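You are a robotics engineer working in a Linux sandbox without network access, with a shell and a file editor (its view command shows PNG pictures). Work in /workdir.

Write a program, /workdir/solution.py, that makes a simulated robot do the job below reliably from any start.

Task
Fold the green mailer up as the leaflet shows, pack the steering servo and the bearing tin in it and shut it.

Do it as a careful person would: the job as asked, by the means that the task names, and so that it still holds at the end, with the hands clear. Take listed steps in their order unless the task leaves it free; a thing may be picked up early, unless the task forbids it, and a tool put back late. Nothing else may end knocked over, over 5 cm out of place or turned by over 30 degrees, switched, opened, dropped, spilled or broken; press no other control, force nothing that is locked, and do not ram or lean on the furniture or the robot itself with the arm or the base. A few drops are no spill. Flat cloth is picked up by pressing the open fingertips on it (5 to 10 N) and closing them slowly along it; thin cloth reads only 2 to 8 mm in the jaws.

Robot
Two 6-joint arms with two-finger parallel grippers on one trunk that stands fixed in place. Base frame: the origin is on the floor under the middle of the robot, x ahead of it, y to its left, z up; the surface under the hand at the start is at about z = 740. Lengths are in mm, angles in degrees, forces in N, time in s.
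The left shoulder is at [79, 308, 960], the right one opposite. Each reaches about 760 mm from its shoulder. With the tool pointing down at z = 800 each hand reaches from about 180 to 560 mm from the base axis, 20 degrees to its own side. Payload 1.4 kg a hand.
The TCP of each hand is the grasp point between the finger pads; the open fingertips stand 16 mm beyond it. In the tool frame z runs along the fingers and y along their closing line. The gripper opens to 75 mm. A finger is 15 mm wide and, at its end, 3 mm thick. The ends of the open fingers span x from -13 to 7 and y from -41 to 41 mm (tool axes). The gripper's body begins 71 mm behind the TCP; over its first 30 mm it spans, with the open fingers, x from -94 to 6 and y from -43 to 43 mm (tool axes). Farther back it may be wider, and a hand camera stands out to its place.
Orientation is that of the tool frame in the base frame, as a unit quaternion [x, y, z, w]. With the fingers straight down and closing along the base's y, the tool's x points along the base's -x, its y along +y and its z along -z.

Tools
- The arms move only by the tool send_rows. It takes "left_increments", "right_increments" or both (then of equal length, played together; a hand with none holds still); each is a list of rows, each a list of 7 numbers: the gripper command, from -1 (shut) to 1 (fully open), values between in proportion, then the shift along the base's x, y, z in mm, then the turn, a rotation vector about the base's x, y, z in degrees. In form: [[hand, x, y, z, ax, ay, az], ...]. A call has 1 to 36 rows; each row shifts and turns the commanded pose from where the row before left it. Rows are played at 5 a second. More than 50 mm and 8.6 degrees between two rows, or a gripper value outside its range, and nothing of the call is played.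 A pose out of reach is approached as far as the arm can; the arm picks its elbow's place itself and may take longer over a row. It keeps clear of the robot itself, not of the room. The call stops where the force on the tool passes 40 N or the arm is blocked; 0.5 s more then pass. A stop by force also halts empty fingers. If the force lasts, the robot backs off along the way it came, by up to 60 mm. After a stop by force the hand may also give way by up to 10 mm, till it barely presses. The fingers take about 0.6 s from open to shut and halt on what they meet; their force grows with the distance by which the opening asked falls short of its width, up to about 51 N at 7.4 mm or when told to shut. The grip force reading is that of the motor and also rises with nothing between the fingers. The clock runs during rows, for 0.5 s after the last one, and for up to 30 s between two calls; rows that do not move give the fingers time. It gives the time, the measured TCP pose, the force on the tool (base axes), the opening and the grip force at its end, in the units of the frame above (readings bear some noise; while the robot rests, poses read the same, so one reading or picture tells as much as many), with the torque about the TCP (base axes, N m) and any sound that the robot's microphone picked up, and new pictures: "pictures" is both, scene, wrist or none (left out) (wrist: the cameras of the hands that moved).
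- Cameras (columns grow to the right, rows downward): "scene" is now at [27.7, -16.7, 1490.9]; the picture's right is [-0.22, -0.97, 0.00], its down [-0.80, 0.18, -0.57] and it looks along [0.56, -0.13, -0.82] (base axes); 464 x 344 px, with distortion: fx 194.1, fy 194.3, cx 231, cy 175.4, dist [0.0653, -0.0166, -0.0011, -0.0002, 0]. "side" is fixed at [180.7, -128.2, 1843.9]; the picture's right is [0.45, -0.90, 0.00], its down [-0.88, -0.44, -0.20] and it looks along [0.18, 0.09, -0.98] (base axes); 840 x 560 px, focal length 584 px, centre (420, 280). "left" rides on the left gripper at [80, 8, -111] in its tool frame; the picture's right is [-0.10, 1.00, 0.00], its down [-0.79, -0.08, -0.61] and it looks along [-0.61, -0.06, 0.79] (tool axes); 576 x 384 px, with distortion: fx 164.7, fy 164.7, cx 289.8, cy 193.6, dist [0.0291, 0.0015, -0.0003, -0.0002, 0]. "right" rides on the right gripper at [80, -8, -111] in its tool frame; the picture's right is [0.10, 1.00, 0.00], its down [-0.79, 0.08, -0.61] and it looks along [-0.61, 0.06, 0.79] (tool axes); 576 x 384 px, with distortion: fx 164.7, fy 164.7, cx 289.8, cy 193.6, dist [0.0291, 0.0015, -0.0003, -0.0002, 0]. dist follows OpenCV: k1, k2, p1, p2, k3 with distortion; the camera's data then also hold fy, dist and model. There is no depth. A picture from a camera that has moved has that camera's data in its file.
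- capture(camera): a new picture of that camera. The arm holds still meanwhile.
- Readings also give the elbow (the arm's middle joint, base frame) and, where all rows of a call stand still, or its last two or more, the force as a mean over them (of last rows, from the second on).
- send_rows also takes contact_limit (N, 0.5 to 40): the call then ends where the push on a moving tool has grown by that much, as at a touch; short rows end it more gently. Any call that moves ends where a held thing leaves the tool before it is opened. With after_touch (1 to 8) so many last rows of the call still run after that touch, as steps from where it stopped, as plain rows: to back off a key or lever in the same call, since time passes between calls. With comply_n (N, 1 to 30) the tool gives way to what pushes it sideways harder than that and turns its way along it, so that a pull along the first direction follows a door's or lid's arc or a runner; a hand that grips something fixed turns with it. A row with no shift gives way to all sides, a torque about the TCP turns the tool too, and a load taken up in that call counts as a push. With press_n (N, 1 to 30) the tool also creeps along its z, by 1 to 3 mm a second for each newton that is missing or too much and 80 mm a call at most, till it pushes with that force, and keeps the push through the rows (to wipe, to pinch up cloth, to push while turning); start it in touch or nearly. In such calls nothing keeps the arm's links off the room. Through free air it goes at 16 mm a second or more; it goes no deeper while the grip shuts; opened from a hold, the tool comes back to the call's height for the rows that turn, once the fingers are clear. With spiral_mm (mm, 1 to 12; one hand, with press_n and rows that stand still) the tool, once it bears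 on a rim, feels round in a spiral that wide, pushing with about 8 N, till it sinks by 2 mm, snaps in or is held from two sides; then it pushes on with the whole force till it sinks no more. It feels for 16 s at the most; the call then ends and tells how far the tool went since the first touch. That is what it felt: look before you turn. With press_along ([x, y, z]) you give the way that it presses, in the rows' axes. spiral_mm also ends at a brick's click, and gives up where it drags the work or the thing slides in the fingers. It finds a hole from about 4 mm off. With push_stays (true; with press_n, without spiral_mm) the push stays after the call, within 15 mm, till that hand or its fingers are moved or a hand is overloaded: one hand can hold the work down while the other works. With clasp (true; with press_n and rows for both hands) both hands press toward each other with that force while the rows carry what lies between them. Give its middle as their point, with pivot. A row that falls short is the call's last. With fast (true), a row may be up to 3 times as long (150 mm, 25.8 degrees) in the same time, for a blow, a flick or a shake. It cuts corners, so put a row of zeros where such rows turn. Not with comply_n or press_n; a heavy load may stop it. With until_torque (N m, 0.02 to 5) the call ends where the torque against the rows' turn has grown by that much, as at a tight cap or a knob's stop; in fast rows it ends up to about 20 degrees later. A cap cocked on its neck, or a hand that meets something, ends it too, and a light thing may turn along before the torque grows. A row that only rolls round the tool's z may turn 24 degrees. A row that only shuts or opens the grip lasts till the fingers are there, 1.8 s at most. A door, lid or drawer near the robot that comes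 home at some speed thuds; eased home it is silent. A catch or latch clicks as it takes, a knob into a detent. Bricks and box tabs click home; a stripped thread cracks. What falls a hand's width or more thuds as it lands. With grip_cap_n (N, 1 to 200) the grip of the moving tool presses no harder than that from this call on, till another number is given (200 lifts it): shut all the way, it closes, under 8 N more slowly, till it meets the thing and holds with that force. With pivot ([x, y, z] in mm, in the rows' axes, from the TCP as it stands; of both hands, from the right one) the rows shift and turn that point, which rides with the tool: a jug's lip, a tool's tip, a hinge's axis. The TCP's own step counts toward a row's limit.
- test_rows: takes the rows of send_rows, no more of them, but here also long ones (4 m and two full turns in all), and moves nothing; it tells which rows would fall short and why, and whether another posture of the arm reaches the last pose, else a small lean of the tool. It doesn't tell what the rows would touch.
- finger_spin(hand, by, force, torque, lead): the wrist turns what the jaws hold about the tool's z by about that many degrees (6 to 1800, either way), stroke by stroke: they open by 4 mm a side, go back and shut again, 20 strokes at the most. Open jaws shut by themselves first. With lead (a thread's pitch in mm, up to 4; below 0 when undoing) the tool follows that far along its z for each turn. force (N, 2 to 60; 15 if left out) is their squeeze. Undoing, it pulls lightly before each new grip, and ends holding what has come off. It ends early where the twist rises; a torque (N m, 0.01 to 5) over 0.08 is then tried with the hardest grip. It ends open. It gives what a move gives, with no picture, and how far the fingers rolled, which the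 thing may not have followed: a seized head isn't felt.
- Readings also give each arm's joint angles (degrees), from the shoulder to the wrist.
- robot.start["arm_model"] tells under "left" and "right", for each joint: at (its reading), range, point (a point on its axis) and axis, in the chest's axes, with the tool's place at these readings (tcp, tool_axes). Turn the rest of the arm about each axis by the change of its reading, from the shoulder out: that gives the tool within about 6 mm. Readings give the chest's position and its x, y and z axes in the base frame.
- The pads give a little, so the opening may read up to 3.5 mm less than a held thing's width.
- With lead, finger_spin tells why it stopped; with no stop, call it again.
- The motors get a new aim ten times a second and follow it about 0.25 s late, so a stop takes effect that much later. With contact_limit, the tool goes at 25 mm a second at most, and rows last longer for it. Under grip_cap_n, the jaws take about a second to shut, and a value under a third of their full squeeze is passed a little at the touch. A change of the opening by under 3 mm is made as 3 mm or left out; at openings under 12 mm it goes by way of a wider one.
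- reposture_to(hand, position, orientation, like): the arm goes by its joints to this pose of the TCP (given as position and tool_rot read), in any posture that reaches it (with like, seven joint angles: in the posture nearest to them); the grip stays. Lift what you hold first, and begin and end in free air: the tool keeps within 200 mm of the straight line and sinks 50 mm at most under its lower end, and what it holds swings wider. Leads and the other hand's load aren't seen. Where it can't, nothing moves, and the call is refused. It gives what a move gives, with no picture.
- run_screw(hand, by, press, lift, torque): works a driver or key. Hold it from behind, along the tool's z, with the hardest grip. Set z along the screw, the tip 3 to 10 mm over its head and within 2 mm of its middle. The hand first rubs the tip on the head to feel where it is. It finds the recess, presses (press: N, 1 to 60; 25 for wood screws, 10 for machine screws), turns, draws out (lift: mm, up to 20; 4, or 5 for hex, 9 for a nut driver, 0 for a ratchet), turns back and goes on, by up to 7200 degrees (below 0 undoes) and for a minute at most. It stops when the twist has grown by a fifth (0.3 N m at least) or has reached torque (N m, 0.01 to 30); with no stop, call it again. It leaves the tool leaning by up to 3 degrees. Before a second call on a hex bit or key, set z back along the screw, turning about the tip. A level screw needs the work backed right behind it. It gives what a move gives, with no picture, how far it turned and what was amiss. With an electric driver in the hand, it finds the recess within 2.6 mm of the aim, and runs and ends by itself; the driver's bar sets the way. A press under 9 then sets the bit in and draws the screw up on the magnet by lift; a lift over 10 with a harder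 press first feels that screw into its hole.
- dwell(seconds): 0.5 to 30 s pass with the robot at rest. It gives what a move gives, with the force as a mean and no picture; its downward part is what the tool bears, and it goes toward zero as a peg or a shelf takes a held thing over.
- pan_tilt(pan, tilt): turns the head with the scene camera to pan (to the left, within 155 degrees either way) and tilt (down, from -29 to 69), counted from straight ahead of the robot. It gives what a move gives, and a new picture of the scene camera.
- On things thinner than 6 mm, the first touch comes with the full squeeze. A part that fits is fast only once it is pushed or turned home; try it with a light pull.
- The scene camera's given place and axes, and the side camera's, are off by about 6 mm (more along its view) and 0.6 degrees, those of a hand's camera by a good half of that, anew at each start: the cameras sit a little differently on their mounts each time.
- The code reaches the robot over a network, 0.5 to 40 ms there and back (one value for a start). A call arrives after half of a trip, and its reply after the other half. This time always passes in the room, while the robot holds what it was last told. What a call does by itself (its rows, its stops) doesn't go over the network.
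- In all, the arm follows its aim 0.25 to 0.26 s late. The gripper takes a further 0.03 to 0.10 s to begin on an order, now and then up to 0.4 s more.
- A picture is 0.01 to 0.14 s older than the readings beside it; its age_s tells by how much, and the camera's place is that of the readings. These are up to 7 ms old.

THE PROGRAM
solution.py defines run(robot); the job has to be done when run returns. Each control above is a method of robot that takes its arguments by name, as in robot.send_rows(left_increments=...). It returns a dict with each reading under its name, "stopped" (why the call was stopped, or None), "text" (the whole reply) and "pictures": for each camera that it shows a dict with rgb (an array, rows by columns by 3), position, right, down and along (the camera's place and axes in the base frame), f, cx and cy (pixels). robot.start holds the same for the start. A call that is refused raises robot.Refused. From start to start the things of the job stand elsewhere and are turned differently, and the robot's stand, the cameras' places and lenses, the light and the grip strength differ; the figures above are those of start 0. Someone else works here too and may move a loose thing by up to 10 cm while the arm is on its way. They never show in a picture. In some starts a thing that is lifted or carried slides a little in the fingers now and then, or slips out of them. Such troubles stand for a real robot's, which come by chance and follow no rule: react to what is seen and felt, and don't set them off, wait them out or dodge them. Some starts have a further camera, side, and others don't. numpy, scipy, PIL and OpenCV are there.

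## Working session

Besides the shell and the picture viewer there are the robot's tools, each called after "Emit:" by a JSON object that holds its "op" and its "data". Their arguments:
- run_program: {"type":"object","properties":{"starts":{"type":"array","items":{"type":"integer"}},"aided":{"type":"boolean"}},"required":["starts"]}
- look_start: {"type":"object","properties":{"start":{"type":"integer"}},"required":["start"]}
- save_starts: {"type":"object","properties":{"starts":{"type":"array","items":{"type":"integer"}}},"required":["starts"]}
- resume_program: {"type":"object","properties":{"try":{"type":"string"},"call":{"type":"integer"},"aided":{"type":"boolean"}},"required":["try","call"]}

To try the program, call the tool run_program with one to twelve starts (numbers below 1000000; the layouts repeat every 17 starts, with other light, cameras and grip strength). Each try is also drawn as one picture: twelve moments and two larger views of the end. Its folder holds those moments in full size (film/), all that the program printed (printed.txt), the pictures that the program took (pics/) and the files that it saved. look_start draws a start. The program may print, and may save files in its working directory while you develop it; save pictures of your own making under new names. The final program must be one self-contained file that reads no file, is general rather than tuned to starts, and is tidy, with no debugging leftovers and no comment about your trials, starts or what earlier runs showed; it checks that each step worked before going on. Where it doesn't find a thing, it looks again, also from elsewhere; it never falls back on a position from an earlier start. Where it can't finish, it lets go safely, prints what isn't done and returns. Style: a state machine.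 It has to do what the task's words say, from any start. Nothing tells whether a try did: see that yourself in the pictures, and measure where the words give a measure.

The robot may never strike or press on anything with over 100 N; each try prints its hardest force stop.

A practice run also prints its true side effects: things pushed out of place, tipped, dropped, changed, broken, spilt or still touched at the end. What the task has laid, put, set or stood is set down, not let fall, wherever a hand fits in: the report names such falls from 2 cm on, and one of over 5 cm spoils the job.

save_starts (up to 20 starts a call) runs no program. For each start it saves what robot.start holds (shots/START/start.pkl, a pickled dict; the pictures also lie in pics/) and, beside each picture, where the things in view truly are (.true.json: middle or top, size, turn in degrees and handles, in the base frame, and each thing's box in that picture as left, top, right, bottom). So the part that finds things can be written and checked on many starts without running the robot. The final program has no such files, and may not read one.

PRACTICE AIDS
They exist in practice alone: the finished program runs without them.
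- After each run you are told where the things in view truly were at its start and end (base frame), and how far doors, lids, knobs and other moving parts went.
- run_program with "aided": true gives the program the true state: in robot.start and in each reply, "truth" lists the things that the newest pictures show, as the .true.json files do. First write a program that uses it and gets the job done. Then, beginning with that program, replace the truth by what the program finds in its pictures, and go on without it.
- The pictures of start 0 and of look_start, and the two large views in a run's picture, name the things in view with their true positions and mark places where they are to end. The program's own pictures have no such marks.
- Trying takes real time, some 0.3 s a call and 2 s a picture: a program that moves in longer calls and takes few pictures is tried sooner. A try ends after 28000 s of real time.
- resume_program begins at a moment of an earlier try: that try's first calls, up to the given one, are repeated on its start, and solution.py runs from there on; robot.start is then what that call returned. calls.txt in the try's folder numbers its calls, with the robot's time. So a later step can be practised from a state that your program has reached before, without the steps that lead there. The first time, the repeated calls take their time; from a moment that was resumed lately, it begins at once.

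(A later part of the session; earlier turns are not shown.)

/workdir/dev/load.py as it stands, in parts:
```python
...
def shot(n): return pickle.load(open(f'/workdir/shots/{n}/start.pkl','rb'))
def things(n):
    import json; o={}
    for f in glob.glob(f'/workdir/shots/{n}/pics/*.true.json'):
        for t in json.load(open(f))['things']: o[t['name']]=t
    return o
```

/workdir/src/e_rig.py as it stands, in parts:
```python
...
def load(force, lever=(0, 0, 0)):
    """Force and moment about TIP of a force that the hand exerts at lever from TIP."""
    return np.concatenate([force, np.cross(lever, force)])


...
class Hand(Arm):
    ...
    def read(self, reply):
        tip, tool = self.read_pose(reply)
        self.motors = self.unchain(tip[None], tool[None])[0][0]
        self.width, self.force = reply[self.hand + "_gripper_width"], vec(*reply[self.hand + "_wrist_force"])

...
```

```bash
cd /workdir; cat dev/geo.py; cat dev/load.py dev/sheet.py dev/lg.py; ls tmp; for i in 13 14 15 16 17 18 19 20 21 22 23 24 25; do echo "## x$i"; cat dev/x$i.py; done
```

```text
# dev-only geometry: hand shape, clearances
from scipy.spatial import cKDTree
def finger_pts(sgn,opening):
    o=[]
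    for h in np.r_[0:24:4,24:66:7]:
        th=np.interp(h,[0,20,40,62],[3,7,13,22]); x0=np.interp(h,[0,45,62],[-6,-49,-87]); x1=np.interp(h,[0,20],[6,9])
        for x in np.linspace(x0,x1,max(3,int((x1-x0)/8))):
            for y in(0,th): o.append((x,sgn*(opening/2+y),-h))
    return np.array(o)
def boxpts(lo,hi,p=14):
    g=np.stack(np.meshgrid(*[np.linspace(a,b,max(2,int((b-a)/p)+1)) for a,b in zip(lo,hi)]),-1).reshape(-1,3)
    return g[((g==lo)|(g==hi)).any(1)]
BODY=np.vstack([boxpts((-93,-45,-100),(7,45,-70)),[(-43+29*np.cos(a),29*np.sin(a),-h) for a in np.arange(0,6.28,.52) for h in range(100,170,16)],boxpts((66,-22,-158),(108,22,-114)),boxpts((-10,-10,-150),(66,10,-135))])
def hand_pts(tip,tool,opening):
    P=np.vstack([finger_pts(1,opening),finger_pts(-1,opening),BODY]); return P@tool.T+tip,-P[:,2]
def arm_spheres(A,tip,tool):
    q,room=A.unchain(tip[None],tool[None]); P=A.chain(q)[2][0]
    C=[P[5],P[4],P[3],(P[3]+P[4])/2]+[P[2]+(P[3]-P[2])*t for t in np.arange(0,1,.15)]
    return np.array(C),np.array([32,36,40,36]+[45]*7),q[0],room[0]
def cloud(A,tip,tool,opening):
    C,r,q,room=arm_spheres(A,tip,tool); P,_=hand_pts(tip,tool,opening)
    return np.vstack([P,C]),np.r_[np.zeros(len(P)),r],room
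def pair_gap(a,b):
    n=11; d=cKDTree(a[0][:-n]).query(b[0][:-n])[0].min()
    d=min(d,(norm(a[0][-n:,None]-b[0],axis=2)-a[1][-n:,None]-b[1]).min(),(norm(b[0][-n:,None]-a[0],axis=2)-b[1][-n:,None]-a[1]).min()); return d
def body_gap(a,X=170,Z0=870,Z1=895):
    P,r=a[:2]; u=P[:,0]-X; v=np.maximum(P[:,2]-Z1,Z0-P[:,2])
    return (np.hypot(np.maximum(u,0),np.maximum(v,0))+np.minimum(np.maximum(u,v),0)-r).min()
def poly_dist(P,outline):
    o=np.array(outline,float); a=o; b=np.roll(o,-1,0); d=b-a; p=P[:,None,:2]
    t=np.clip(((p-a)*d).sum(2)/(d*d).sum(1),0,1); e=norm(p-a-t[...,None]*d,axis=2).min(1)
    ins=(((a[:,1]>p[...,1])!=(b[:,1]>p[...,1]))&(p[...,0]<a[:,0]+(p[...,1]-a[:,1])*d[:,0]/(d[:,1]+1e-12))).sum(1)%2==1
    return np.hypot(np.where(ins,0,e),np.maximum(abs(P[:,2]-1.5)-1.5,0))
def card_gaps(m,P,r=0):
    return {n:(poly_dist((P-t)@R,PANELS[n][3])-r).min() for n,(R,t) in m.placements().items()}
import glob,pickle,sys,time
for f in sorted(glob.glob('/workdir/src/*.py')): exec(compile(open(f).read(),f,'exec'))
np.set_printoptions(precision=1,suppress=True,linewidth=170)
def shot(n): return pickle.load(open(f'/workdir/shots/{n}/start.pkl','rb'))
def things(n):
    import json; o={}
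    for f in glob.glob(f'/workdir/shots/{n}/pics/*.true.json'):
        for t in json.load(open(f))['things']: o[t['name']]=t
    return o
"""sheet.py run cam idx,idx.. [x0 y0 x1 y1 scale cols gamma]"""
import sys,glob,pickle,cv2,numpy as np
d=glob.glob('/workdir/runs/%03d_*'%int(sys.argv[1]))[0]
L=pickle.load(open(d+'/log.pkl','rb'))
a=sys.argv[4:]
L={l.get('n',i):l for i,l in enumerate(L)}
ims=[]
for it in sys.argv[3].split(','):
  rng=range(int(it.split('-')[0]),int(it.split('-')[-1])+1)
  for i in rng:
    for cam in sys.argv[2].split(','):
        p=L[i]['r'].get('pictures',{}).get(cam) if i in L else None
        if p is None: continue
        im=p['rgb'][...,::-1]
        if a: x0,y0,x1,y1=map(int,a[:4]); im=im[y0:y1,x0:x1]
        s=float(a[4]) if len(a)>4 else 1
        g=float(a[6]) if len(a)>6 else .7
        im=cv2.resize((255*(im/255.)**g).astype('uint8'),None,fx=s,fy=s,interpolation=cv2.INTER_CUBIC if s>=1 else cv2.INTER_AREA)
        cv2.putText(im,f"{i} {cam[0]} {L[i]['tag']}",(4,16),0,.55,(0,0,255),2); ims.append(im)
n=int(a[5]) if len(a)>5 else 3
H=max(i.shape[0] for i in ims); W=max(i.shape[1] for i in ims)
ims=[np.pad(i,((0,H-i.shape[0]),(0,W-i.shape[1]),(0,0))) for i in ims]
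ims+=[0*ims[0]]*(-len(ims)%n)
cv2.imwrite('/workdir/tmp/a.png',np.vstack([np.hstack(ims[i:i+n]) for i in range(0,len(ims),n)]))
"""lg.py run hand first last"""
import sys,glob,pickle,numpy as np
L=pickle.load(open(glob.glob('/workdir/runs/%03d_*'%int(sys.argv[1]))[0]+'/log.pkl','rb')); h=sys.argv[2]
for l in L:
    r=l['r']
    if int(sys.argv[3])<=l['n']<=int(sys.argv[4]) and h+'_position' in r: print(l['n'],l['name'][:4],r['time'],r[h+'_position'],'F',r[h+'_wrist_force'],'T',r[h+'_wrist_torque'],'w',r[h+'_gripper_width'],'g',r[h+'_grasp_force'],{k:v for k,v in r.items() if 'sound' in k or 'hear' in k},(r['stopped'] or '')[:50])
a.png
b.png
blank.png
cal.pkl
ck_064_pose1.pkl
err.py
half.png
id.py
id2.py
id3.py
id4.py
lay.py
log.pkl
o1.py
o2.py
p1.py
p2.py
p3.py
q.py
q1.py
reach.py
s1.py
sc.py
sc2.py
shape.py
t1.py
t2.py
t3.py
v1.py
z.py
z1.png
z2.png
## x13
def experiment(job):
    rig=job.rig; L,R=job.left,job.right; tap=rig.robot; cheat(job); m=job.mailer
    press_down(job,{L:(m.to_world([-40,38,3]),lean(job,L,-20,35,40))},15); rep(job,'hold',L)
    tool=lean(job,R,40,0,90)
    goto(job,R,m.to_world([45,-125,6]),tool,0,high=100); rep(job,'pre',R)
    rig.move({R:[Way(m.to_world([45,-100,4]),rows=4),Way(rows=1)]}); rep(job,'under',R)
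    for A in (np.arange(15,61,5),np.arange(65,111,5),np.arange(115,149,4.1)):
        rig.move({R:arc(job,'front','front',45,-100,tool,A)+[Way(rows=2)]}); rep(job,'a%.0f'%A[-1],R)
    rig.wait(20); rep(job,'held',R)
    rig.move({R:arc(job,'front','front',45,-100,tool,np.arange(140,59,-8),gain=0)+[Way(m.to_world([45,-110,90]))]}); rep(job,'off',R)
    lift_off(job,L); rep(job,'end')
    checkpoint(job,'front')
## x14
def experiment(job):
    cheat(job); lay_out(job,Mailer([355,0,740],0)); checkpoint(job,'poseA'); A,B=roles(job); job.park(B)
    pinch_up(job,A); cheat(job); fold_front(job); cheat(job); checkpoint(job,'front')
    crack_back(job); checkpoint(job,'back')
## x15
def experiment(job):
    rig=job.rig; cheat(job); h,B=roles(job); job.park(B); m=job.mailer; X=-35; axis=-m.axes[:,0]; tap=rig.robot
    def pose(a,d,gap=0,drop=3):
        A=m.to_world([X,-54+d,drop]); B=on(job,'front',X,-113-gap,0,front=a); z=np.cross(axis,unit(B-A)); z*=-np.sign(z[2])
        return (A+B)/2,frame(z,X*m.axes[:,0]),(A-B)/2
    T=[(3,15,2),(1.5,15,2),(0,15,2),(-1.5,15,2),(-3,15,2),(1,15,4),(-1,15,4),(1,15,0),(5,15,2),(0,15,2)]
    for i,(d,D,drop) in enumerate(T):
      try:
        p,tool,la=pose(0,d,6,drop); w=59+d+6
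        goto(job,h,p+8*EZ,tool,w,high=20,back=10)
        rig.move({h:[Way(p,rows=2),Way(push=load(-7*EZ,.3*la)),Way(rows=1)]}); out=[]
        p,tool,la=pose(0,d,0,drop)
        rig.move({h:[Way(p,tool,w-12,rows=4),Way(rows=3)]},grip_cap_n=5); out.append('w%.1f'%h.width)
        rig.move({h:[Way(push=load(-D*EZ,.8*la)),Way(rows=1)]}); out.append('F%.0f'%(h.force[2]))
        for H in (10,14,20,28):
            rig.move({h:[Way(opening=45,rows=1),Way(rows=5)]},grip_cap_n=H)
            if not DRY: r=tap.log[-1]['r']; out.append('%d:w%.1f g%.0f'%(H,h.width,r[h.hand+'_grasp_force']))
            if h.width<52: break
        if i>=len(T)-2 and h.width>54:
            print(out)
            for As in(np.arange(3,25,3),np.arange(27,56,3)):
                ws=[]
                for a in As:
                    p,tool,la=pose(a,-1.5,0,2); f=np.interp(a,[0,17,25,35],[0,6,5,2.5]); n=turn(axis,a)@EZ
                    ws.append(Way(p,tool,push=load(-(D+f)*EZ,la)+load(f*n,-la),rows=1))
                rig.move({h:ws}); rep(job,'lift',h)
            rig.move({h:[Way(push=np.zeros(3),rows=4),Way(opening=70,rows=2),Way(p+40*EZ)]},grip_cap_n=200); rep(job,'off',h); checkpoint(job,'cracked'); return
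      except Trouble as e: print(e)
      print(d,D,drop,*out)
      rig.move({h:[Way(push=np.zeros(3),rows=4),Way(opening=h.width+4,rows=2),Way(p+20*EZ)]},grip_cap_n=200); cheat(job); m=job.mailer
## x16
def experiment(job):
    cheat(job); A,B=roles(job)
    crack_back(job); cheat(job); checkpoint(job,'back')
    job.rig.move({A:[Way(job.mailer.to_world([0,280,200]))]})
    turn_box(job,A,Mailer([355,0,740],-90),22*A.side); cheat(job); checkpoint(job,'square')
    fold_back(job,A,B); cheat(job); checkpoint(job,'walls')
## x17
def experiment(job):
    cheat(job); A,B=job.left,job.right
    job.rig.move({A:[Way(vec(300,200,900),A.aimed()[1])]})
    fold_back(job,A,B); cheat(job); checkpoint(job,'walls')
## x18
def experiment(job):
    cheat(job); L,R=job.left,job.right; job.mailer.angles.update(back=84,lid=4,back_earL=0,back_earR=0)
    job.park(L,R)
    m=job.mailer; p=on(job,'front',-25,-113+22,1.5); t=slant(job,L,10,0,90); goto(job,L,p-34*t[:,2],t,40,back=25)
    job.rig.move({L:[Way(p,rows=4),Way(opening=0,rows=2),Way(rows=4)]})
    k=Mailer([400,0,m.origin[2]],-90,m.angles); q=k.to_world(m.to_own(p)); job.rig.move({L:[Way(q,k.axes@m.axes.T@t,rows=8),Way(rows=2),Way(opening=25,rows=3),Way(q-45*t[:,2])]}); job.mailer=k
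    job.park(L); cheat(job); checkpoint(job,'placed')
    ears(job,R,L); job.park(L,R); cheat(job); checkpoint(job,'earsR')
    ears(job,L,R); job.park(L,R); cheat(job); checkpoint(job,'earsL')
    crack_side(job,R,L); job.park(L,R); cheat(job); checkpoint(job,'crackR')
    roll_side(job,R,L); job.park(L,R); cheat(job); checkpoint(job,'rollR')
## x19
def experiment(job):
    L,R=job.left,job.right
    if DRY: job.mailer.angles.update(back=83)
    crack_side(job,R,L); job.park(L,R); cheat(job); checkpoint(job,'crackR')
    roll_side(job,R,L); job.park(L,R); cheat(job); checkpoint(job,'rollR')
## x20
def experiment(job):
    L,R=job.left,job.right
    side_wall(job,R,L); job.park(L,R); cheat(job); checkpoint(job,'rollR')
    side_wall(job,L,R); job.park(L,R); cheat(job); checkpoint(job,'rollL')
    fold_wing(job,R,L); job.park(L,R); cheat(job); checkpoint(job,'wingR')
    fold_wing(job,L,R); job.park(L,R); cheat(job); checkpoint(job,'wingL')
    shut(job,R,L); job.park(L,R); cheat(job); checkpoint(job,'shut')
## x21
def experiment(job):
    L,R=job.left,job.right
    click(job,R,L); job.park(L,R); cheat(job); checkpoint(job,'rollR'); rep(job,'end')
## x22
def experiment(job):
    L,R=job.left,job.right
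    side_wall(job,L,R); click(job,L,R); job.park(L,R); cheat(job); checkpoint(job,'rollL')
    fold_wing(job,R,L); job.park(L,R); cheat(job); checkpoint(job,'wingR')
    assert DRY or job.mailer.angles['wingR']>60
    fold_wing(job,L,R); job.park(L,R); cheat(job); checkpoint(job,'wingL')
    shut(job,R,L); job.park(L,R); cheat(job); checkpoint(job,'shut')
## x23
def experiment(job):
    L,R=job.left,job.right
    pack(job,R,'bearing tin',47,26); job.park(R); cheat(job)
    pack(job,L,'steering servo',32,-28); job.park(L); cheat(job); checkpoint(job,'packed')
    shut(job,R,L); job.park(L,R); cheat(job); checkpoint(job,'shut'); rep(job,'end')
## x24
def experiment(job):
    L,R=job.left,job.right
    twist_tuck(job,R,L); checkpoint(job,'twisted')
    fork_tuck(job,R); checkpoint(job,'forked')
    shut(job,L,R); job.park(L,R); cheat(job); checkpoint(job,'shut'); rep(job,'end')
## x25
def experiment(job):
    L,R=job.left,job.right
    fork_tuck(job,R); checkpoint(job,'forked')
    shut(job,L,R); job.park(L,R); cheat(job); checkpoint(job,'shut'); rep(job,'end')
```

View /workdir/start0/pics/000_scene.png

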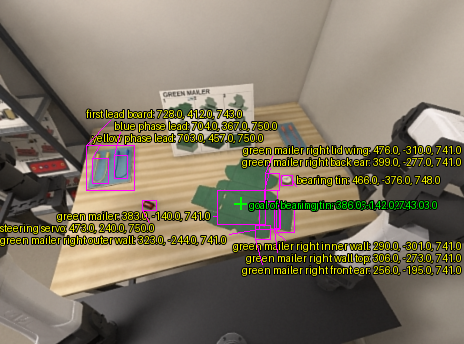

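```bash
cd /workdir && cat tmp/t2.py tmp/lay.py; cat > tmp/l2.py <<'E'
exec(open('/workdir/dev/load.py').read())
for n in range(17):
    t=things(n); m=t['green mailer']
    s=shot(n)
    f=lambda k:('(%4.0f,%4.0f) %4.0f'%(*t[k]['centre'][:2],t[k].get('yaw',0))) if k in t else None
    oth=[(k[:12],[round(v) for v in x['centre'][:2]]) for k,x in t.items() if ('board' in k or 'leaf' in k) and 'centre' in x]
    print(n,'M',f('green mailer'),'S',f('steering servo'),'T',f('bearing tin'),oth,'side' in s['pictures'],s['head pan, tilt'])
print([k for k in t if 'mailer' not in k]); print(t['steering servo']); print([k for k in s])
E
python3 tmp/l2.py
```

```text
exec(open('/workdir/dev/load.py').read())
ims=[]
for n in (0,3,5,7,9,12,14,16):
    v=View(shot(n)['pictures']['scene']); t=top_view(v,v.rgb,742,4)[::-1,::-1]
    im=np.ascontiguousarray(t[...,::-1]).astype('uint8'); cv2.putText(im,str(n),(4,16),0,.6,(0,0,255),2); ims.append(im)
cv2.imwrite('/workdir/tmp/a.png',np.vstack([np.hstack(ims[i:i+4]) for i in (0,4)]))
for n in range(17):
    T=things(n); print(n,[ (k[:7],[round(c) for c in T[k]['centre'][:2]],round(T[k]['yaw']),T[k]['size']if 'mail' not in k and n<3 else '') for k in('green mailer','steering servo','bearing tin') if k in T],shot(n)['head pan, tilt'])
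exec(open('/workdir/dev/load.py').read())
for n in range(17):
    T=things(n); m=T['green mailer']
    print(n,'M',np.round(m['centre'][:2]),round(m['yaw']),' | '.join('%s %s y%.0f'%(k,np.round(t.get('centre',t.get('top'))[:2]),t.get('yaw',0)) for k,t in T.items() if 'mailer' not in k and ('servo' in k or 'tin' in k or 'leaflet' in k)))
print([k for k in T])
for k,t in T.items():
    if 'now' not in t: print(t)
0 M ( 383,-140) -120 S ( 473, 240) -125 T ( 466,-376)  -86 [('first lead b', [728, 412])] True [-12.8, 54.9]
1 M ( 347, -81)  -75 S ( 400, 230)  -81 T ( 402,-412) -112 [] True [-8.3, 59.6]
2 M ( 443, 142) -102 S ( 431, 402) -120 T ( 463,-229)  -66 [] True [8.2, 59.8]
3 M ( 306,  51)  -63 S ( 428, 345)  -89 T ( 385,-256)  -71 [] True [7.6, 65.4]
4 M ( 408, -49) -134 S ( 515, 274)  -80 T ( 532,-377)  -70 [] True [0.9, 61.1]
5 M ( 265,  93)  -96 S ( 334, 384)  -64 T ( 353,-258) -113 [] True [7.8, 68.6]
6 M ( 451, -69)  -84 S ( 493, 266)  -95 T ( 521,-368)  -95 [] True [-2.2, 58.7]
7 M ( 460, 140)  -36 S ( 474, 420) -112 T ( 490,-228)  -78 [] True [11.2, 59.3]
8 M ( 407,-181) -108 S ( 484, 186)  -83 T ( 458,-413)  -96 [] True [-13.1, 61.6]
9 M ( 479,  57)  -84 S ( 495, 320)  -89 T ( 527,-296) -124 [] True [-8.7, 54.5]
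10 M ( 473,-131)  -64 S ( 536, 174)  -95 T ( 562,-459) -107 [] True [0.8, 51.1]
11 M ( 440, 125)  -70 S ( 480, 342)  -82 T ( 436,-275)  -84 [] True [15.9, 65.9]
12 M ( 471,   0)  -78 S ( 559, 279) -104 T ( 525,-394)  -75 [] True [-10.7, 60.9]
13 M ( 279,  63)  -78 S ( 380, 336)  -76 T ( 379,-312) -120 [] True [3.5, 67.1]
14 M ( 299,  -6) -118 S ( 337, 376) -106 T ( 358,-277)  -97 [] True [10.3, 63.1]
15 M ( 364, -44)  -73 S ( 481, 223)  -75 T ( 467,-410)  -74 [] True [-12.8, 62.3]
16 M ( 246, -22) -122 S ( 349, 315) -114 T ( 337,-327)  -58 [] True [-6.2, 70.0]
['steering servo', 'bearing tin']
{'name': 'steering servo', 'centre': [349.0, 315.0, 750.0], 'size': [54.0, 32.0, 20.0], 'yaw': -114.0, 'tilt': 0, 'foot_top_z': [740.0, 760.0], 'box': [353, 87, 391, 115]}
['stopped', 'text', 'time', 'left_position', 'left_tool_rot', 'left_wrist_force', 'left_wrist_torque', 'left_gripper_width', 'left_grasp_force', 'left_joint angles', 'left_elbow', 'right_position', 'right_tool_rot', 'right_wrist_force', 'right_wrist_torque', 'right_gripper_width', 'right_grasp_force', 'right_joint angles', 'right_elbow', 'chest position', 'chest axes', 'head pan, tilt', 'pictures', 'arm_model']
```

```bash
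cd /workdir && python3 tmp/t2.py; ls -la tmp/*.png
```

```text
0 [('green m', [383, -140], -120, ''), ('steerin', [473, 240], -125, [54.0, 32.0, 20.0]), ('bearing', [466, -376], -86, [47.0, 47.0, 16.0])] [-12.8, 54.9]
1 [('green m', [347, -81], -75, ''), ('steerin', [400, 230], -81, [54.0, 32.0, 20.0]), ('bearing', [402, -412], -112, [47.0, 47.0, 16.0])] [-8.3, 59.6]
2 [('green m', [443, 142], -102, ''), ('steerin', [431, 402], -120, [54.0, 32.0, 20.0]), ('bearing', [463, -229], -66, [47.0, 47.0, 16.0])] [8.2, 59.8]
3 [('green m', [306, 51], -63, ''), ('steerin', [428, 345], -89, ''), ('bearing', [385, -256], -71, '')] [7.6, 65.4]
4 [('green m', [408, -49], -134, ''), ('steerin', [515, 274], -80, ''), ('bearing', [532, -377], -70, '')] [0.9, 61.1]
5 [('green m', [265, 93], -96, ''), ('steerin', [334, 384], -64, ''), ('bearing', [353, -258], -113, '')] [7.8, 68.6]
6 [('green m', [451, -69], -84, ''), ('steerin', [493, 266], -95, ''), ('bearing', [521, -368], -95, '')] [-2.2, 58.7]
7 [('green m', [460, 140], -36, ''), ('steerin', [474, 420], -112, ''), ('bearing', [490, -228], -78, '')] [11.2, 59.3]
8 [('green m', [407, -181], -108, ''), ('steerin', [484, 186], -83, ''), ('bearing', [458, -413], -96, '')] [-13.1, 61.6]
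9 [('green m', [479, 57], -84, ''), ('steerin', [495, 320], -89, ''), ('bearing', [527, -296], -124, '')] [-8.7, 54.5]
10 [('green m', [473, -131], -64, ''), ('steerin', [536, 174], -95, ''), ('bearing', [562, -459], -107, '')] [0.8, 51.1]
11 [('green m', [440, 125], -70, ''), ('steerin', [480, 342], -82, ''), ('bearing', [436, -275], -84, '')] [15.9, 65.9]
12 [('green m', [471, 0], -78, ''), ('steerin', [559, 279], -104, ''), ('bearing', [525, -394], -75, '')] [-10.7, 60.9]
13 [('green m', [279, 63], -78, ''), ('steerin', [380, 336], -76, ''), ('bearing', [379, -312], -120, '')] [3.5, 67.1]
14 [('green m', [299, -6], -118, ''), ('steerin', [337, 376], -106, ''), ('bearing', [358, -277], -97, '')] [10.3, 63.1]
15 [('green m', [364, -44], -73, ''), ('steerin', [481, 223], -75, ''), ('bearing', [467, -410], -74, '')] [-12.8, 62.3]
16 [('green m', [246, -22], -122, ''), ('steerin', [349, 315], -114, ''), ('bearing', [337, -327], -58, '')] [-6.2, 70.0]
-rw-r--r-- 1 agent agent  997297 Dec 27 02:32 tmp/a.png
-rw-r--r-- 1 agent agent  442352 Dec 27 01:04 tmp/b.png
-rw-r--r-- 1 agent agent 1587013 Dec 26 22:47 tmp/blank.png
-rw-r--r-- 1 agent agent  971094 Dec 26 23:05 tmp/half.png
-rw-r--r-- 1 agent agent  932820 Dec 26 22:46 tmp/z1.png
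-rw-r--r-- 1 agent agent 1317590 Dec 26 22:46 tmp/z2.png
```

View /workdir/tmp/a.png

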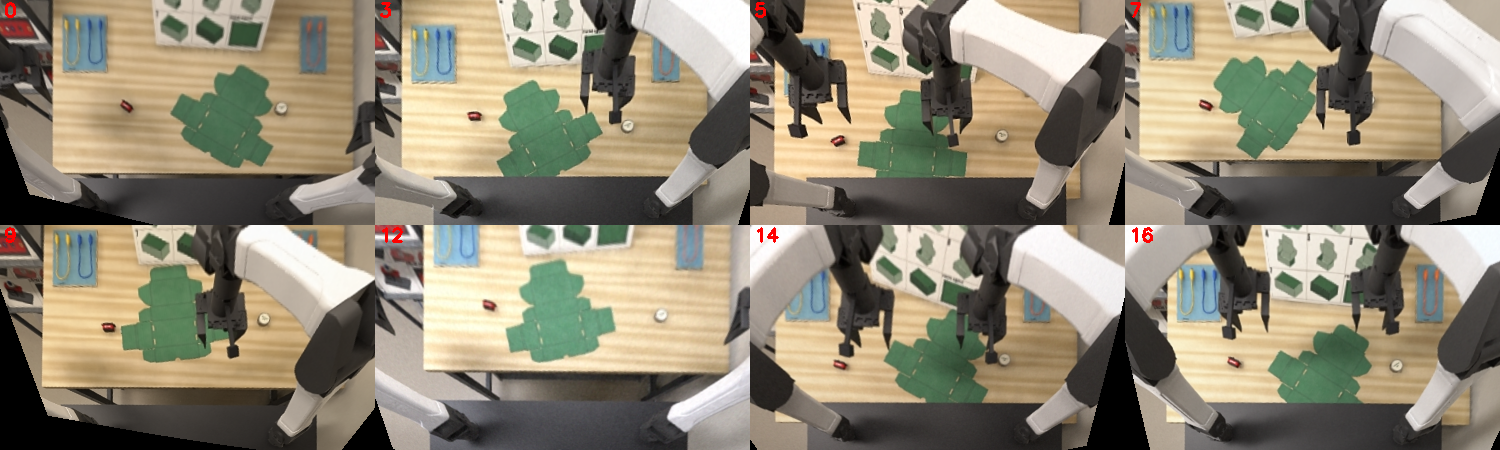

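```bash
cd /workdir && cat > tmp/q2.py <<'E'
import glob,pickle
for d in sorted(glob.glob('runs/0[3-5]*')):
    try: L=pickle.load(open(d+'/log.pkl','rb'))
    except Exception: continue
    for i,l in enumerate(L):
        r=l['r']
        if r.get('stopped') and l['name']!='start': print(d[5:8],l['n'],r['stopped'][:150])
L=pickle.load(open('runs/046_start15/log.pkl','rb'))
for i,l in enumerate(L):
    r=l['r']
    if r.get('stopped'):
        print({k:v for k,v in r.items() if k not in('truth','pictures','text')}); print(r['text'][:400])
        for k in L[i-3:i+5]:
            q=k['r']
            if 'time' in q: print(k['n'],q['time'],q['left_position'],q['left_wrist_force'],q['left_gripper_width'],q['right_position'],q['right_wrist_force'])
        break
E
python3 tmp/q2.py; ls runs/052_start15; head -c 1500 runs/052_start15/calls.txt; python3 -c "
exec(open('/workdir/dev/load.py').read())
s=shot(0);print(s['arm_model']['left']['range'])"; grep -l reposture dev/*.py; ls -la --time-style=full-iso runs/046_start15 | head -20
```

```text
035 306 stopped in row 5 (right hand): the force on the tool passed its limit at 40 N (the readings are from after the stop); the commanded pose is now the me
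036 307 stopped in row 3 (right hand): the force on the tool passed its limit at 40 N (the readings are from after the stop); the commanded pose is now the me
038 310 stopped in row 6 (right hand): the held thing left the tool; the commanded pose is now the measured one
039 310 stopped in row 6 (right hand): the held thing left the tool; the commanded pose is now the measured one
040 310 stopped in row 6 (right hand): the held thing left the tool; the commanded pose is now the measured one
040 317 stopped in row 7 (right hand): the held thing left the tool; the commanded pose is now the measured one
040 330 stopped in row 2 (right hand): the force on the tool passed its limit at 40 N (the readings are from after the stop); the commanded pose is now the me
041 322 stopped in row 2 (right hand): the held thing left the tool; the commanded pose is now the measured one
043 358 stopped in row 5 (right hand): the force on the tool passed its limit at 40 N (the readings are from after the stop); the commanded pose is now the me
046 437 stopped in row 9 (right hand): the held thing left the tool; the commanded pose is now the measured one
047 435 stopped in row 2 (left hand): the arm was blocked (forearm on something outside); the commanded pose is now the measured one
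{'stopped': 'stopped in row 9 (right hand): the held thing left the tool; the commanded pose is now the measured one', 'time': 817.0, 'left_position': [245.8, 416.4, 968.0], 'left_tool_rot': [-0.014, 1.0, -0.003, -0.02], 'left_wrist_force': [-0.5, -0.5, 0.1], 'left_wrist_torque': [0.02, -0.02, 0.0], 'left_gripper_width': 57.6, 'left_grasp_force': 0.1, 'left_joint angles': [-26.6, -0.9, 0.0, 108.7, 74.4, 90.7, -25.0], 'left_elbow': [74.1, 306.9, 1224.1], 'right_position': [374.7, -64.1, 873.9], 'right_tool_rot': [0.644, -0.585, -0.273, -0.409], 'right_wrist_force': [-0.6, -0.1, 1.7], 'right_wrist_torque': [0.0, -0.03, -0.1], 'right_gripper_width': 35.5, 'right_grasp_force': 2.8, 'right_joint angles': [22.5, 11.3, 0.0, 133.7, -5.6, 42.8, -54.6], 'right_elbow': [126.2, -272.0, 1219.1], "right joints allow a turn about the tool's z of": [180.0, -60.0], 'chest position': [0.1, 0.1, 959.9], 'chest axes': [[1.0, 0.0, 0.0001], [0.0, 1.0, 0.0], [-0.0001, 0.0, 1.0]], 'head pan, tilt': [-12.8, 62.3], 'stopped in row 9 (right hand)': 'the held thing left the tool; the commanded pose is now the measured one'}
time: 817.0
left_position: [245.8, 416.4, 968.0]
left_tool_rot: [-0.014, 1.0, -0.003, -0.02]
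left_wrist_force: [-0.5, -0.5, 0.1]
left_wrist_torque: [0.02, -0.02, 0.0]
left_gripper_width: 57.6
left_grasp_force: 0.1
left_joint angles: [-26.6, -0.9, 0.0, 108.7, 74.4, 90.7, -25.0]
left_elbow: [74.1, 306.9, 1224.1]
right_position: [374.7, -64.1, 873.9]
right_tool_rot: [0.644, -0.585, -0.273, -0.409]
ri
435 814.1 [245.3, 416.5, 968.2] [-0.9, -1.3, -0.7] 57.6 [433.2, -60.4, 919.7] [-5.6, -0.4, 10.6]
437 817.0 [245.8, 416.4, 968.0] [-0.5, -0.5, 0.1] 57.6 [374.7, -64.1, 873.9] [-0.6, -0.1, 1.7]
438 817.8 [245.8, 416.3, 968.0] [0.4, -0.8, -0.2] 57.6 [374.7, -64.1, 874.0] [-0.9, -0.3, 0.9]
440 820.8 [245.8, 416.4, 968.0] [0.1, -0.4, -0.7] 57.6 [344.7, -61.3, 846.1] [1.4, -0.3, 4.4]
calls.txt
ck_493_forked.pkl
ck_520_shut.pkl
film
film.png
log.pkl
pics
printed.txt
solution.py
1 2.4 s send_rows
2 2.4 s capture
3 5.6 s send_rows
4 5.6 s capture
5 8.1 s send_rows
6 8.1 s capture
7 10.2 s send_rows
8 10.2 s capture
9 14.3 s send_rows
10 14.3 s capture
11 17.3 s send_rows
12 17.3 s capture
13 20.4 s send_rows
14 20.4 s capture
15 24.0 s send_rows
16 24.1 s capture
17 26.5 s send_rows
18 26.5 s capture
19 29.9 s send_rows
20 30.0 s capture
21 33.0 s send_rows
22 35.6 s send_rows
23 35.6 s capture
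24 38.0 s send_rows
25 38.0 s capture
26 40.3 s send_rows
27 40.4 s capture
28 44.4 s send_rows
29 44.4 s capture
30 47.3 s send_rows
31 47.3 s capture
32 50.3 s send_rows
33 50.4 s capture
34 53.8 s send_rows
35 53.9 s capture
36 56.3 s send_rows
37 56.4 s capture
38 59.9 s send_rows
39 59.9 s capture
40 63.0 s send_rows
41 63.0 s capture
42 66.7 s send_rows
43 68.5 s send_rows
44 69.3 s send_rows
45 70.2 s send_rows
46 72.0 s send_rows
47 75.3 s send_rows
48 77.7 s send_rows
49 77.7 s capture
50 77.7 s capture
51 78.9 s send_rows
52 80.7 s send_rows
53 81.4 s send_rows
54 82.3 s send_rows
55 84.1 s send_rows
56 87.5 s send_rows
57 89.8 s send_rows
58 89.8 s capture
59 89.9 s capture
60 91.0 s send_rows
61 92.8 s send_rows
62 93.5 s send_rows
63 94.5 s send_rows
64 95.4 s send_rows
65 97.2 s send_rows
66 99.7 s send_rows
67 102.1 s send_rows
68 102.1 s capture
69 102.1 s capture
70 103.3 s send_rows
71 105.0 s send_rows
72 105.8 s send_rows
73 107.5 s send_rows
74 109.5 s send_rows
75 111.8 s send_rows
76 111.9 s capture
77 111.9 s capture
78 112.8 s send_rows[[-148.0, 173.0], [-88.0, 118.0], [0.0, 0.0], [2.0, 175.0], [-88.0, 88.0], [2.0, 178.0], [-118.0, 118.0]]
total 26696
drwxr-xr-x  4 agent agent     4096 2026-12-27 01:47:28.581817869 +0000 .
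drwxr-xr-x 55 agent agent     4096 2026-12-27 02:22:11.337724334 +0000 ..
-rw-r--r--  1 agent agent     9408 1970-01-01 00:00:00.000000000 +0000 calls.txt
-rw-r--r--  1 agent agent     9519 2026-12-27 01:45:29.643840241 +0000 ck_383_rollL.pkl
-rw-r--r--  1 agent agent     9684 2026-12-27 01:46:02.761035685 +0000 ck_404_wingR.pkl
-rw-r--r--  1 agent agent    10014 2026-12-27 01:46:33.759986999 +0000 ck_423_wingL.pkl
-rw-r--r--  1 agent agent    10168 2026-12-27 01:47:12.447605847 +0000 ck_452_shut.pkl
drwxr-xr-x  2 agent agent     4096 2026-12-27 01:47:28.565817869 +0000 film
-rw-r--r--  1 agent agent  1215709 1970-01-01 00:00:00.000000000 +0000 film.png
-rw-r--r--  1 agent agent 25972326 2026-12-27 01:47:12.477818592 +0000 log.pkl
drwxr-xr-x  2 agent agent     4096 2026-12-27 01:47:12.435750692 +0000 pics
-rw-r--r--  1 agent agent     3426 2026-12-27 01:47:10.681818672 +0000 printed.txt
-rw-r--r--  1 agent agent    64744 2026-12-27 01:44:19.266844252 +0000 solution.py
```

```bash
cd /workdir && cat > tmp/q2.py <<'E'
import glob,pickle
for run in ('038','040','036'):
  L=pickle.load(open(glob.glob('runs/%s*'%run)[0]+'/log.pkl','rb'))
  for i,l in enumerate(L):
    r=l['r']
    if r.get('stopped') and i:
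        print(run,r['stopped'][:60])
        for k in L[max(i-3,0):i+5]:
            q=k['r']
            if 'time' in q: print(k['n'],q['time'],q['left_position'],q['left_wrist_force'],q['left_gripper_width'],q['right_position'],q['right_wrist_force'],q['right_gripper_width'])
E
python3 tmp/q2.py; python3 dev/sheet.py 48 left,right 423-460 0 0 576 384 0.7 4 .8
```

```text
038 stopped in row 6 (right hand): the held thing left the tool;
308 577.5 [343.4, 61.5, 791.1] [-0.7, 1.3, 13.0] 2.6 [384.6, -57.4, 796.6] [-1.2, -0.9, 3.5] 35.4
310 580.4 [344.1, 60.4, 792.0] [-0.8, 0.1, 2.5] 2.6 [387.7, -68.7, 795.2] [0.0, 0.3, -0.4] 13.3
040 stopped in row 6 (right hand): the held thing left the tool;
308 577.4 [342.8, 61.8, 790.7] [-0.9, 1.7, 13.0] 2.6 [384.2, -56.4, 796.9] [-1.6, -1.2, 3.6] 35.2
310 579.8 [343.4, 60.7, 791.6] [-0.8, 0.2, 2.8] 2.6 [385.2, -67.2, 799.0] [0.0, -0.3, -0.9] 13.6
311 580.6 [343.5, 60.6, 791.8] [-0.5, 0.6, 2.5] 2.6 [385.1, -67.3, 798.8] [-0.4, -1.0, -0.9] 13.6
313 582.5 [343.5, 60.6, 791.9] [-1.1, 0.8, 0.0] 2.6 [383.4, -65.5, 800.0] [3.5, 1.3, -2.3] 13.4
040 stopped in row 7 (right hand): the held thing left the tool;
315 584.7 [343.5, 60.6, 791.8] [0.7, 0.0, -0.4] 2.6 [380.9, -63.7, 788.0] [-1.7, -1.3, 10.9] 13.9
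317 587.2 [344.1, 59.2, 792.3] [0.5, 0.2, 0.0] 2.6 [378.2, -69.3, 794.1] [0.0, 0.4, 0.0] 13.4
318 588.0 [344.1, 59.1, 792.3] [0.0, -0.5, -0.7] 2.6 [377.9, -69.1, 793.9] [0.3, 0.1, -1.1] 13.4
320 590.0 [344.0, 59.0, 792.4] [0.7, 0.7, -0.1] 2.6 [378.8, -70.3, 795.6] [2.5, 4.1, -2.3] 13.1
040 stopped in row 2 (right hand): the force on the tool passed 
328 598.9 [343.5, 59.9, 792.1] [0.4, -1.5, -0.7] 2.6 [367.9, -69.8, 780.1] [-4.5, 0.7, 26.2] 8.6
330 599.8 [342.0, 59.0, 792.1] [0.4, -1.1, 0.2] 2.6 [367.2, -72.1, 772.5] [-2.5, -1.7, 5.7] 12.5
036 stopped in row 3 (right hand): the force on the tool passed 
304 568.1 [402.1, 37.0, 755.0] [-2.0, 2.7, 15.8] 0.0 [386.2, -262.9, 746.9] [-3.1, 0.4, 1.8] 0.0
305 569.2 [402.1, 37.0, 755.0] [-2.7, 3.5, 16.1] 0.0 [379.9, -260.8, 743.4] [-0.1, -1.1, 1.3] 0.0
306 570.3 [402.1, 36.9, 755.0] [-2.3, 3.2, 15.9] 0.0 [385.0, -262.2, 747.6] [-0.3, -0.1, -1.3] 0.0
307 571.5 [403.6, 36.1, 757.1] [-0.3, 1.3, 4.5] 0.0 [382.4, -252.3, 745.0] [-0.7, 0.6, -0.2] 0.0
```

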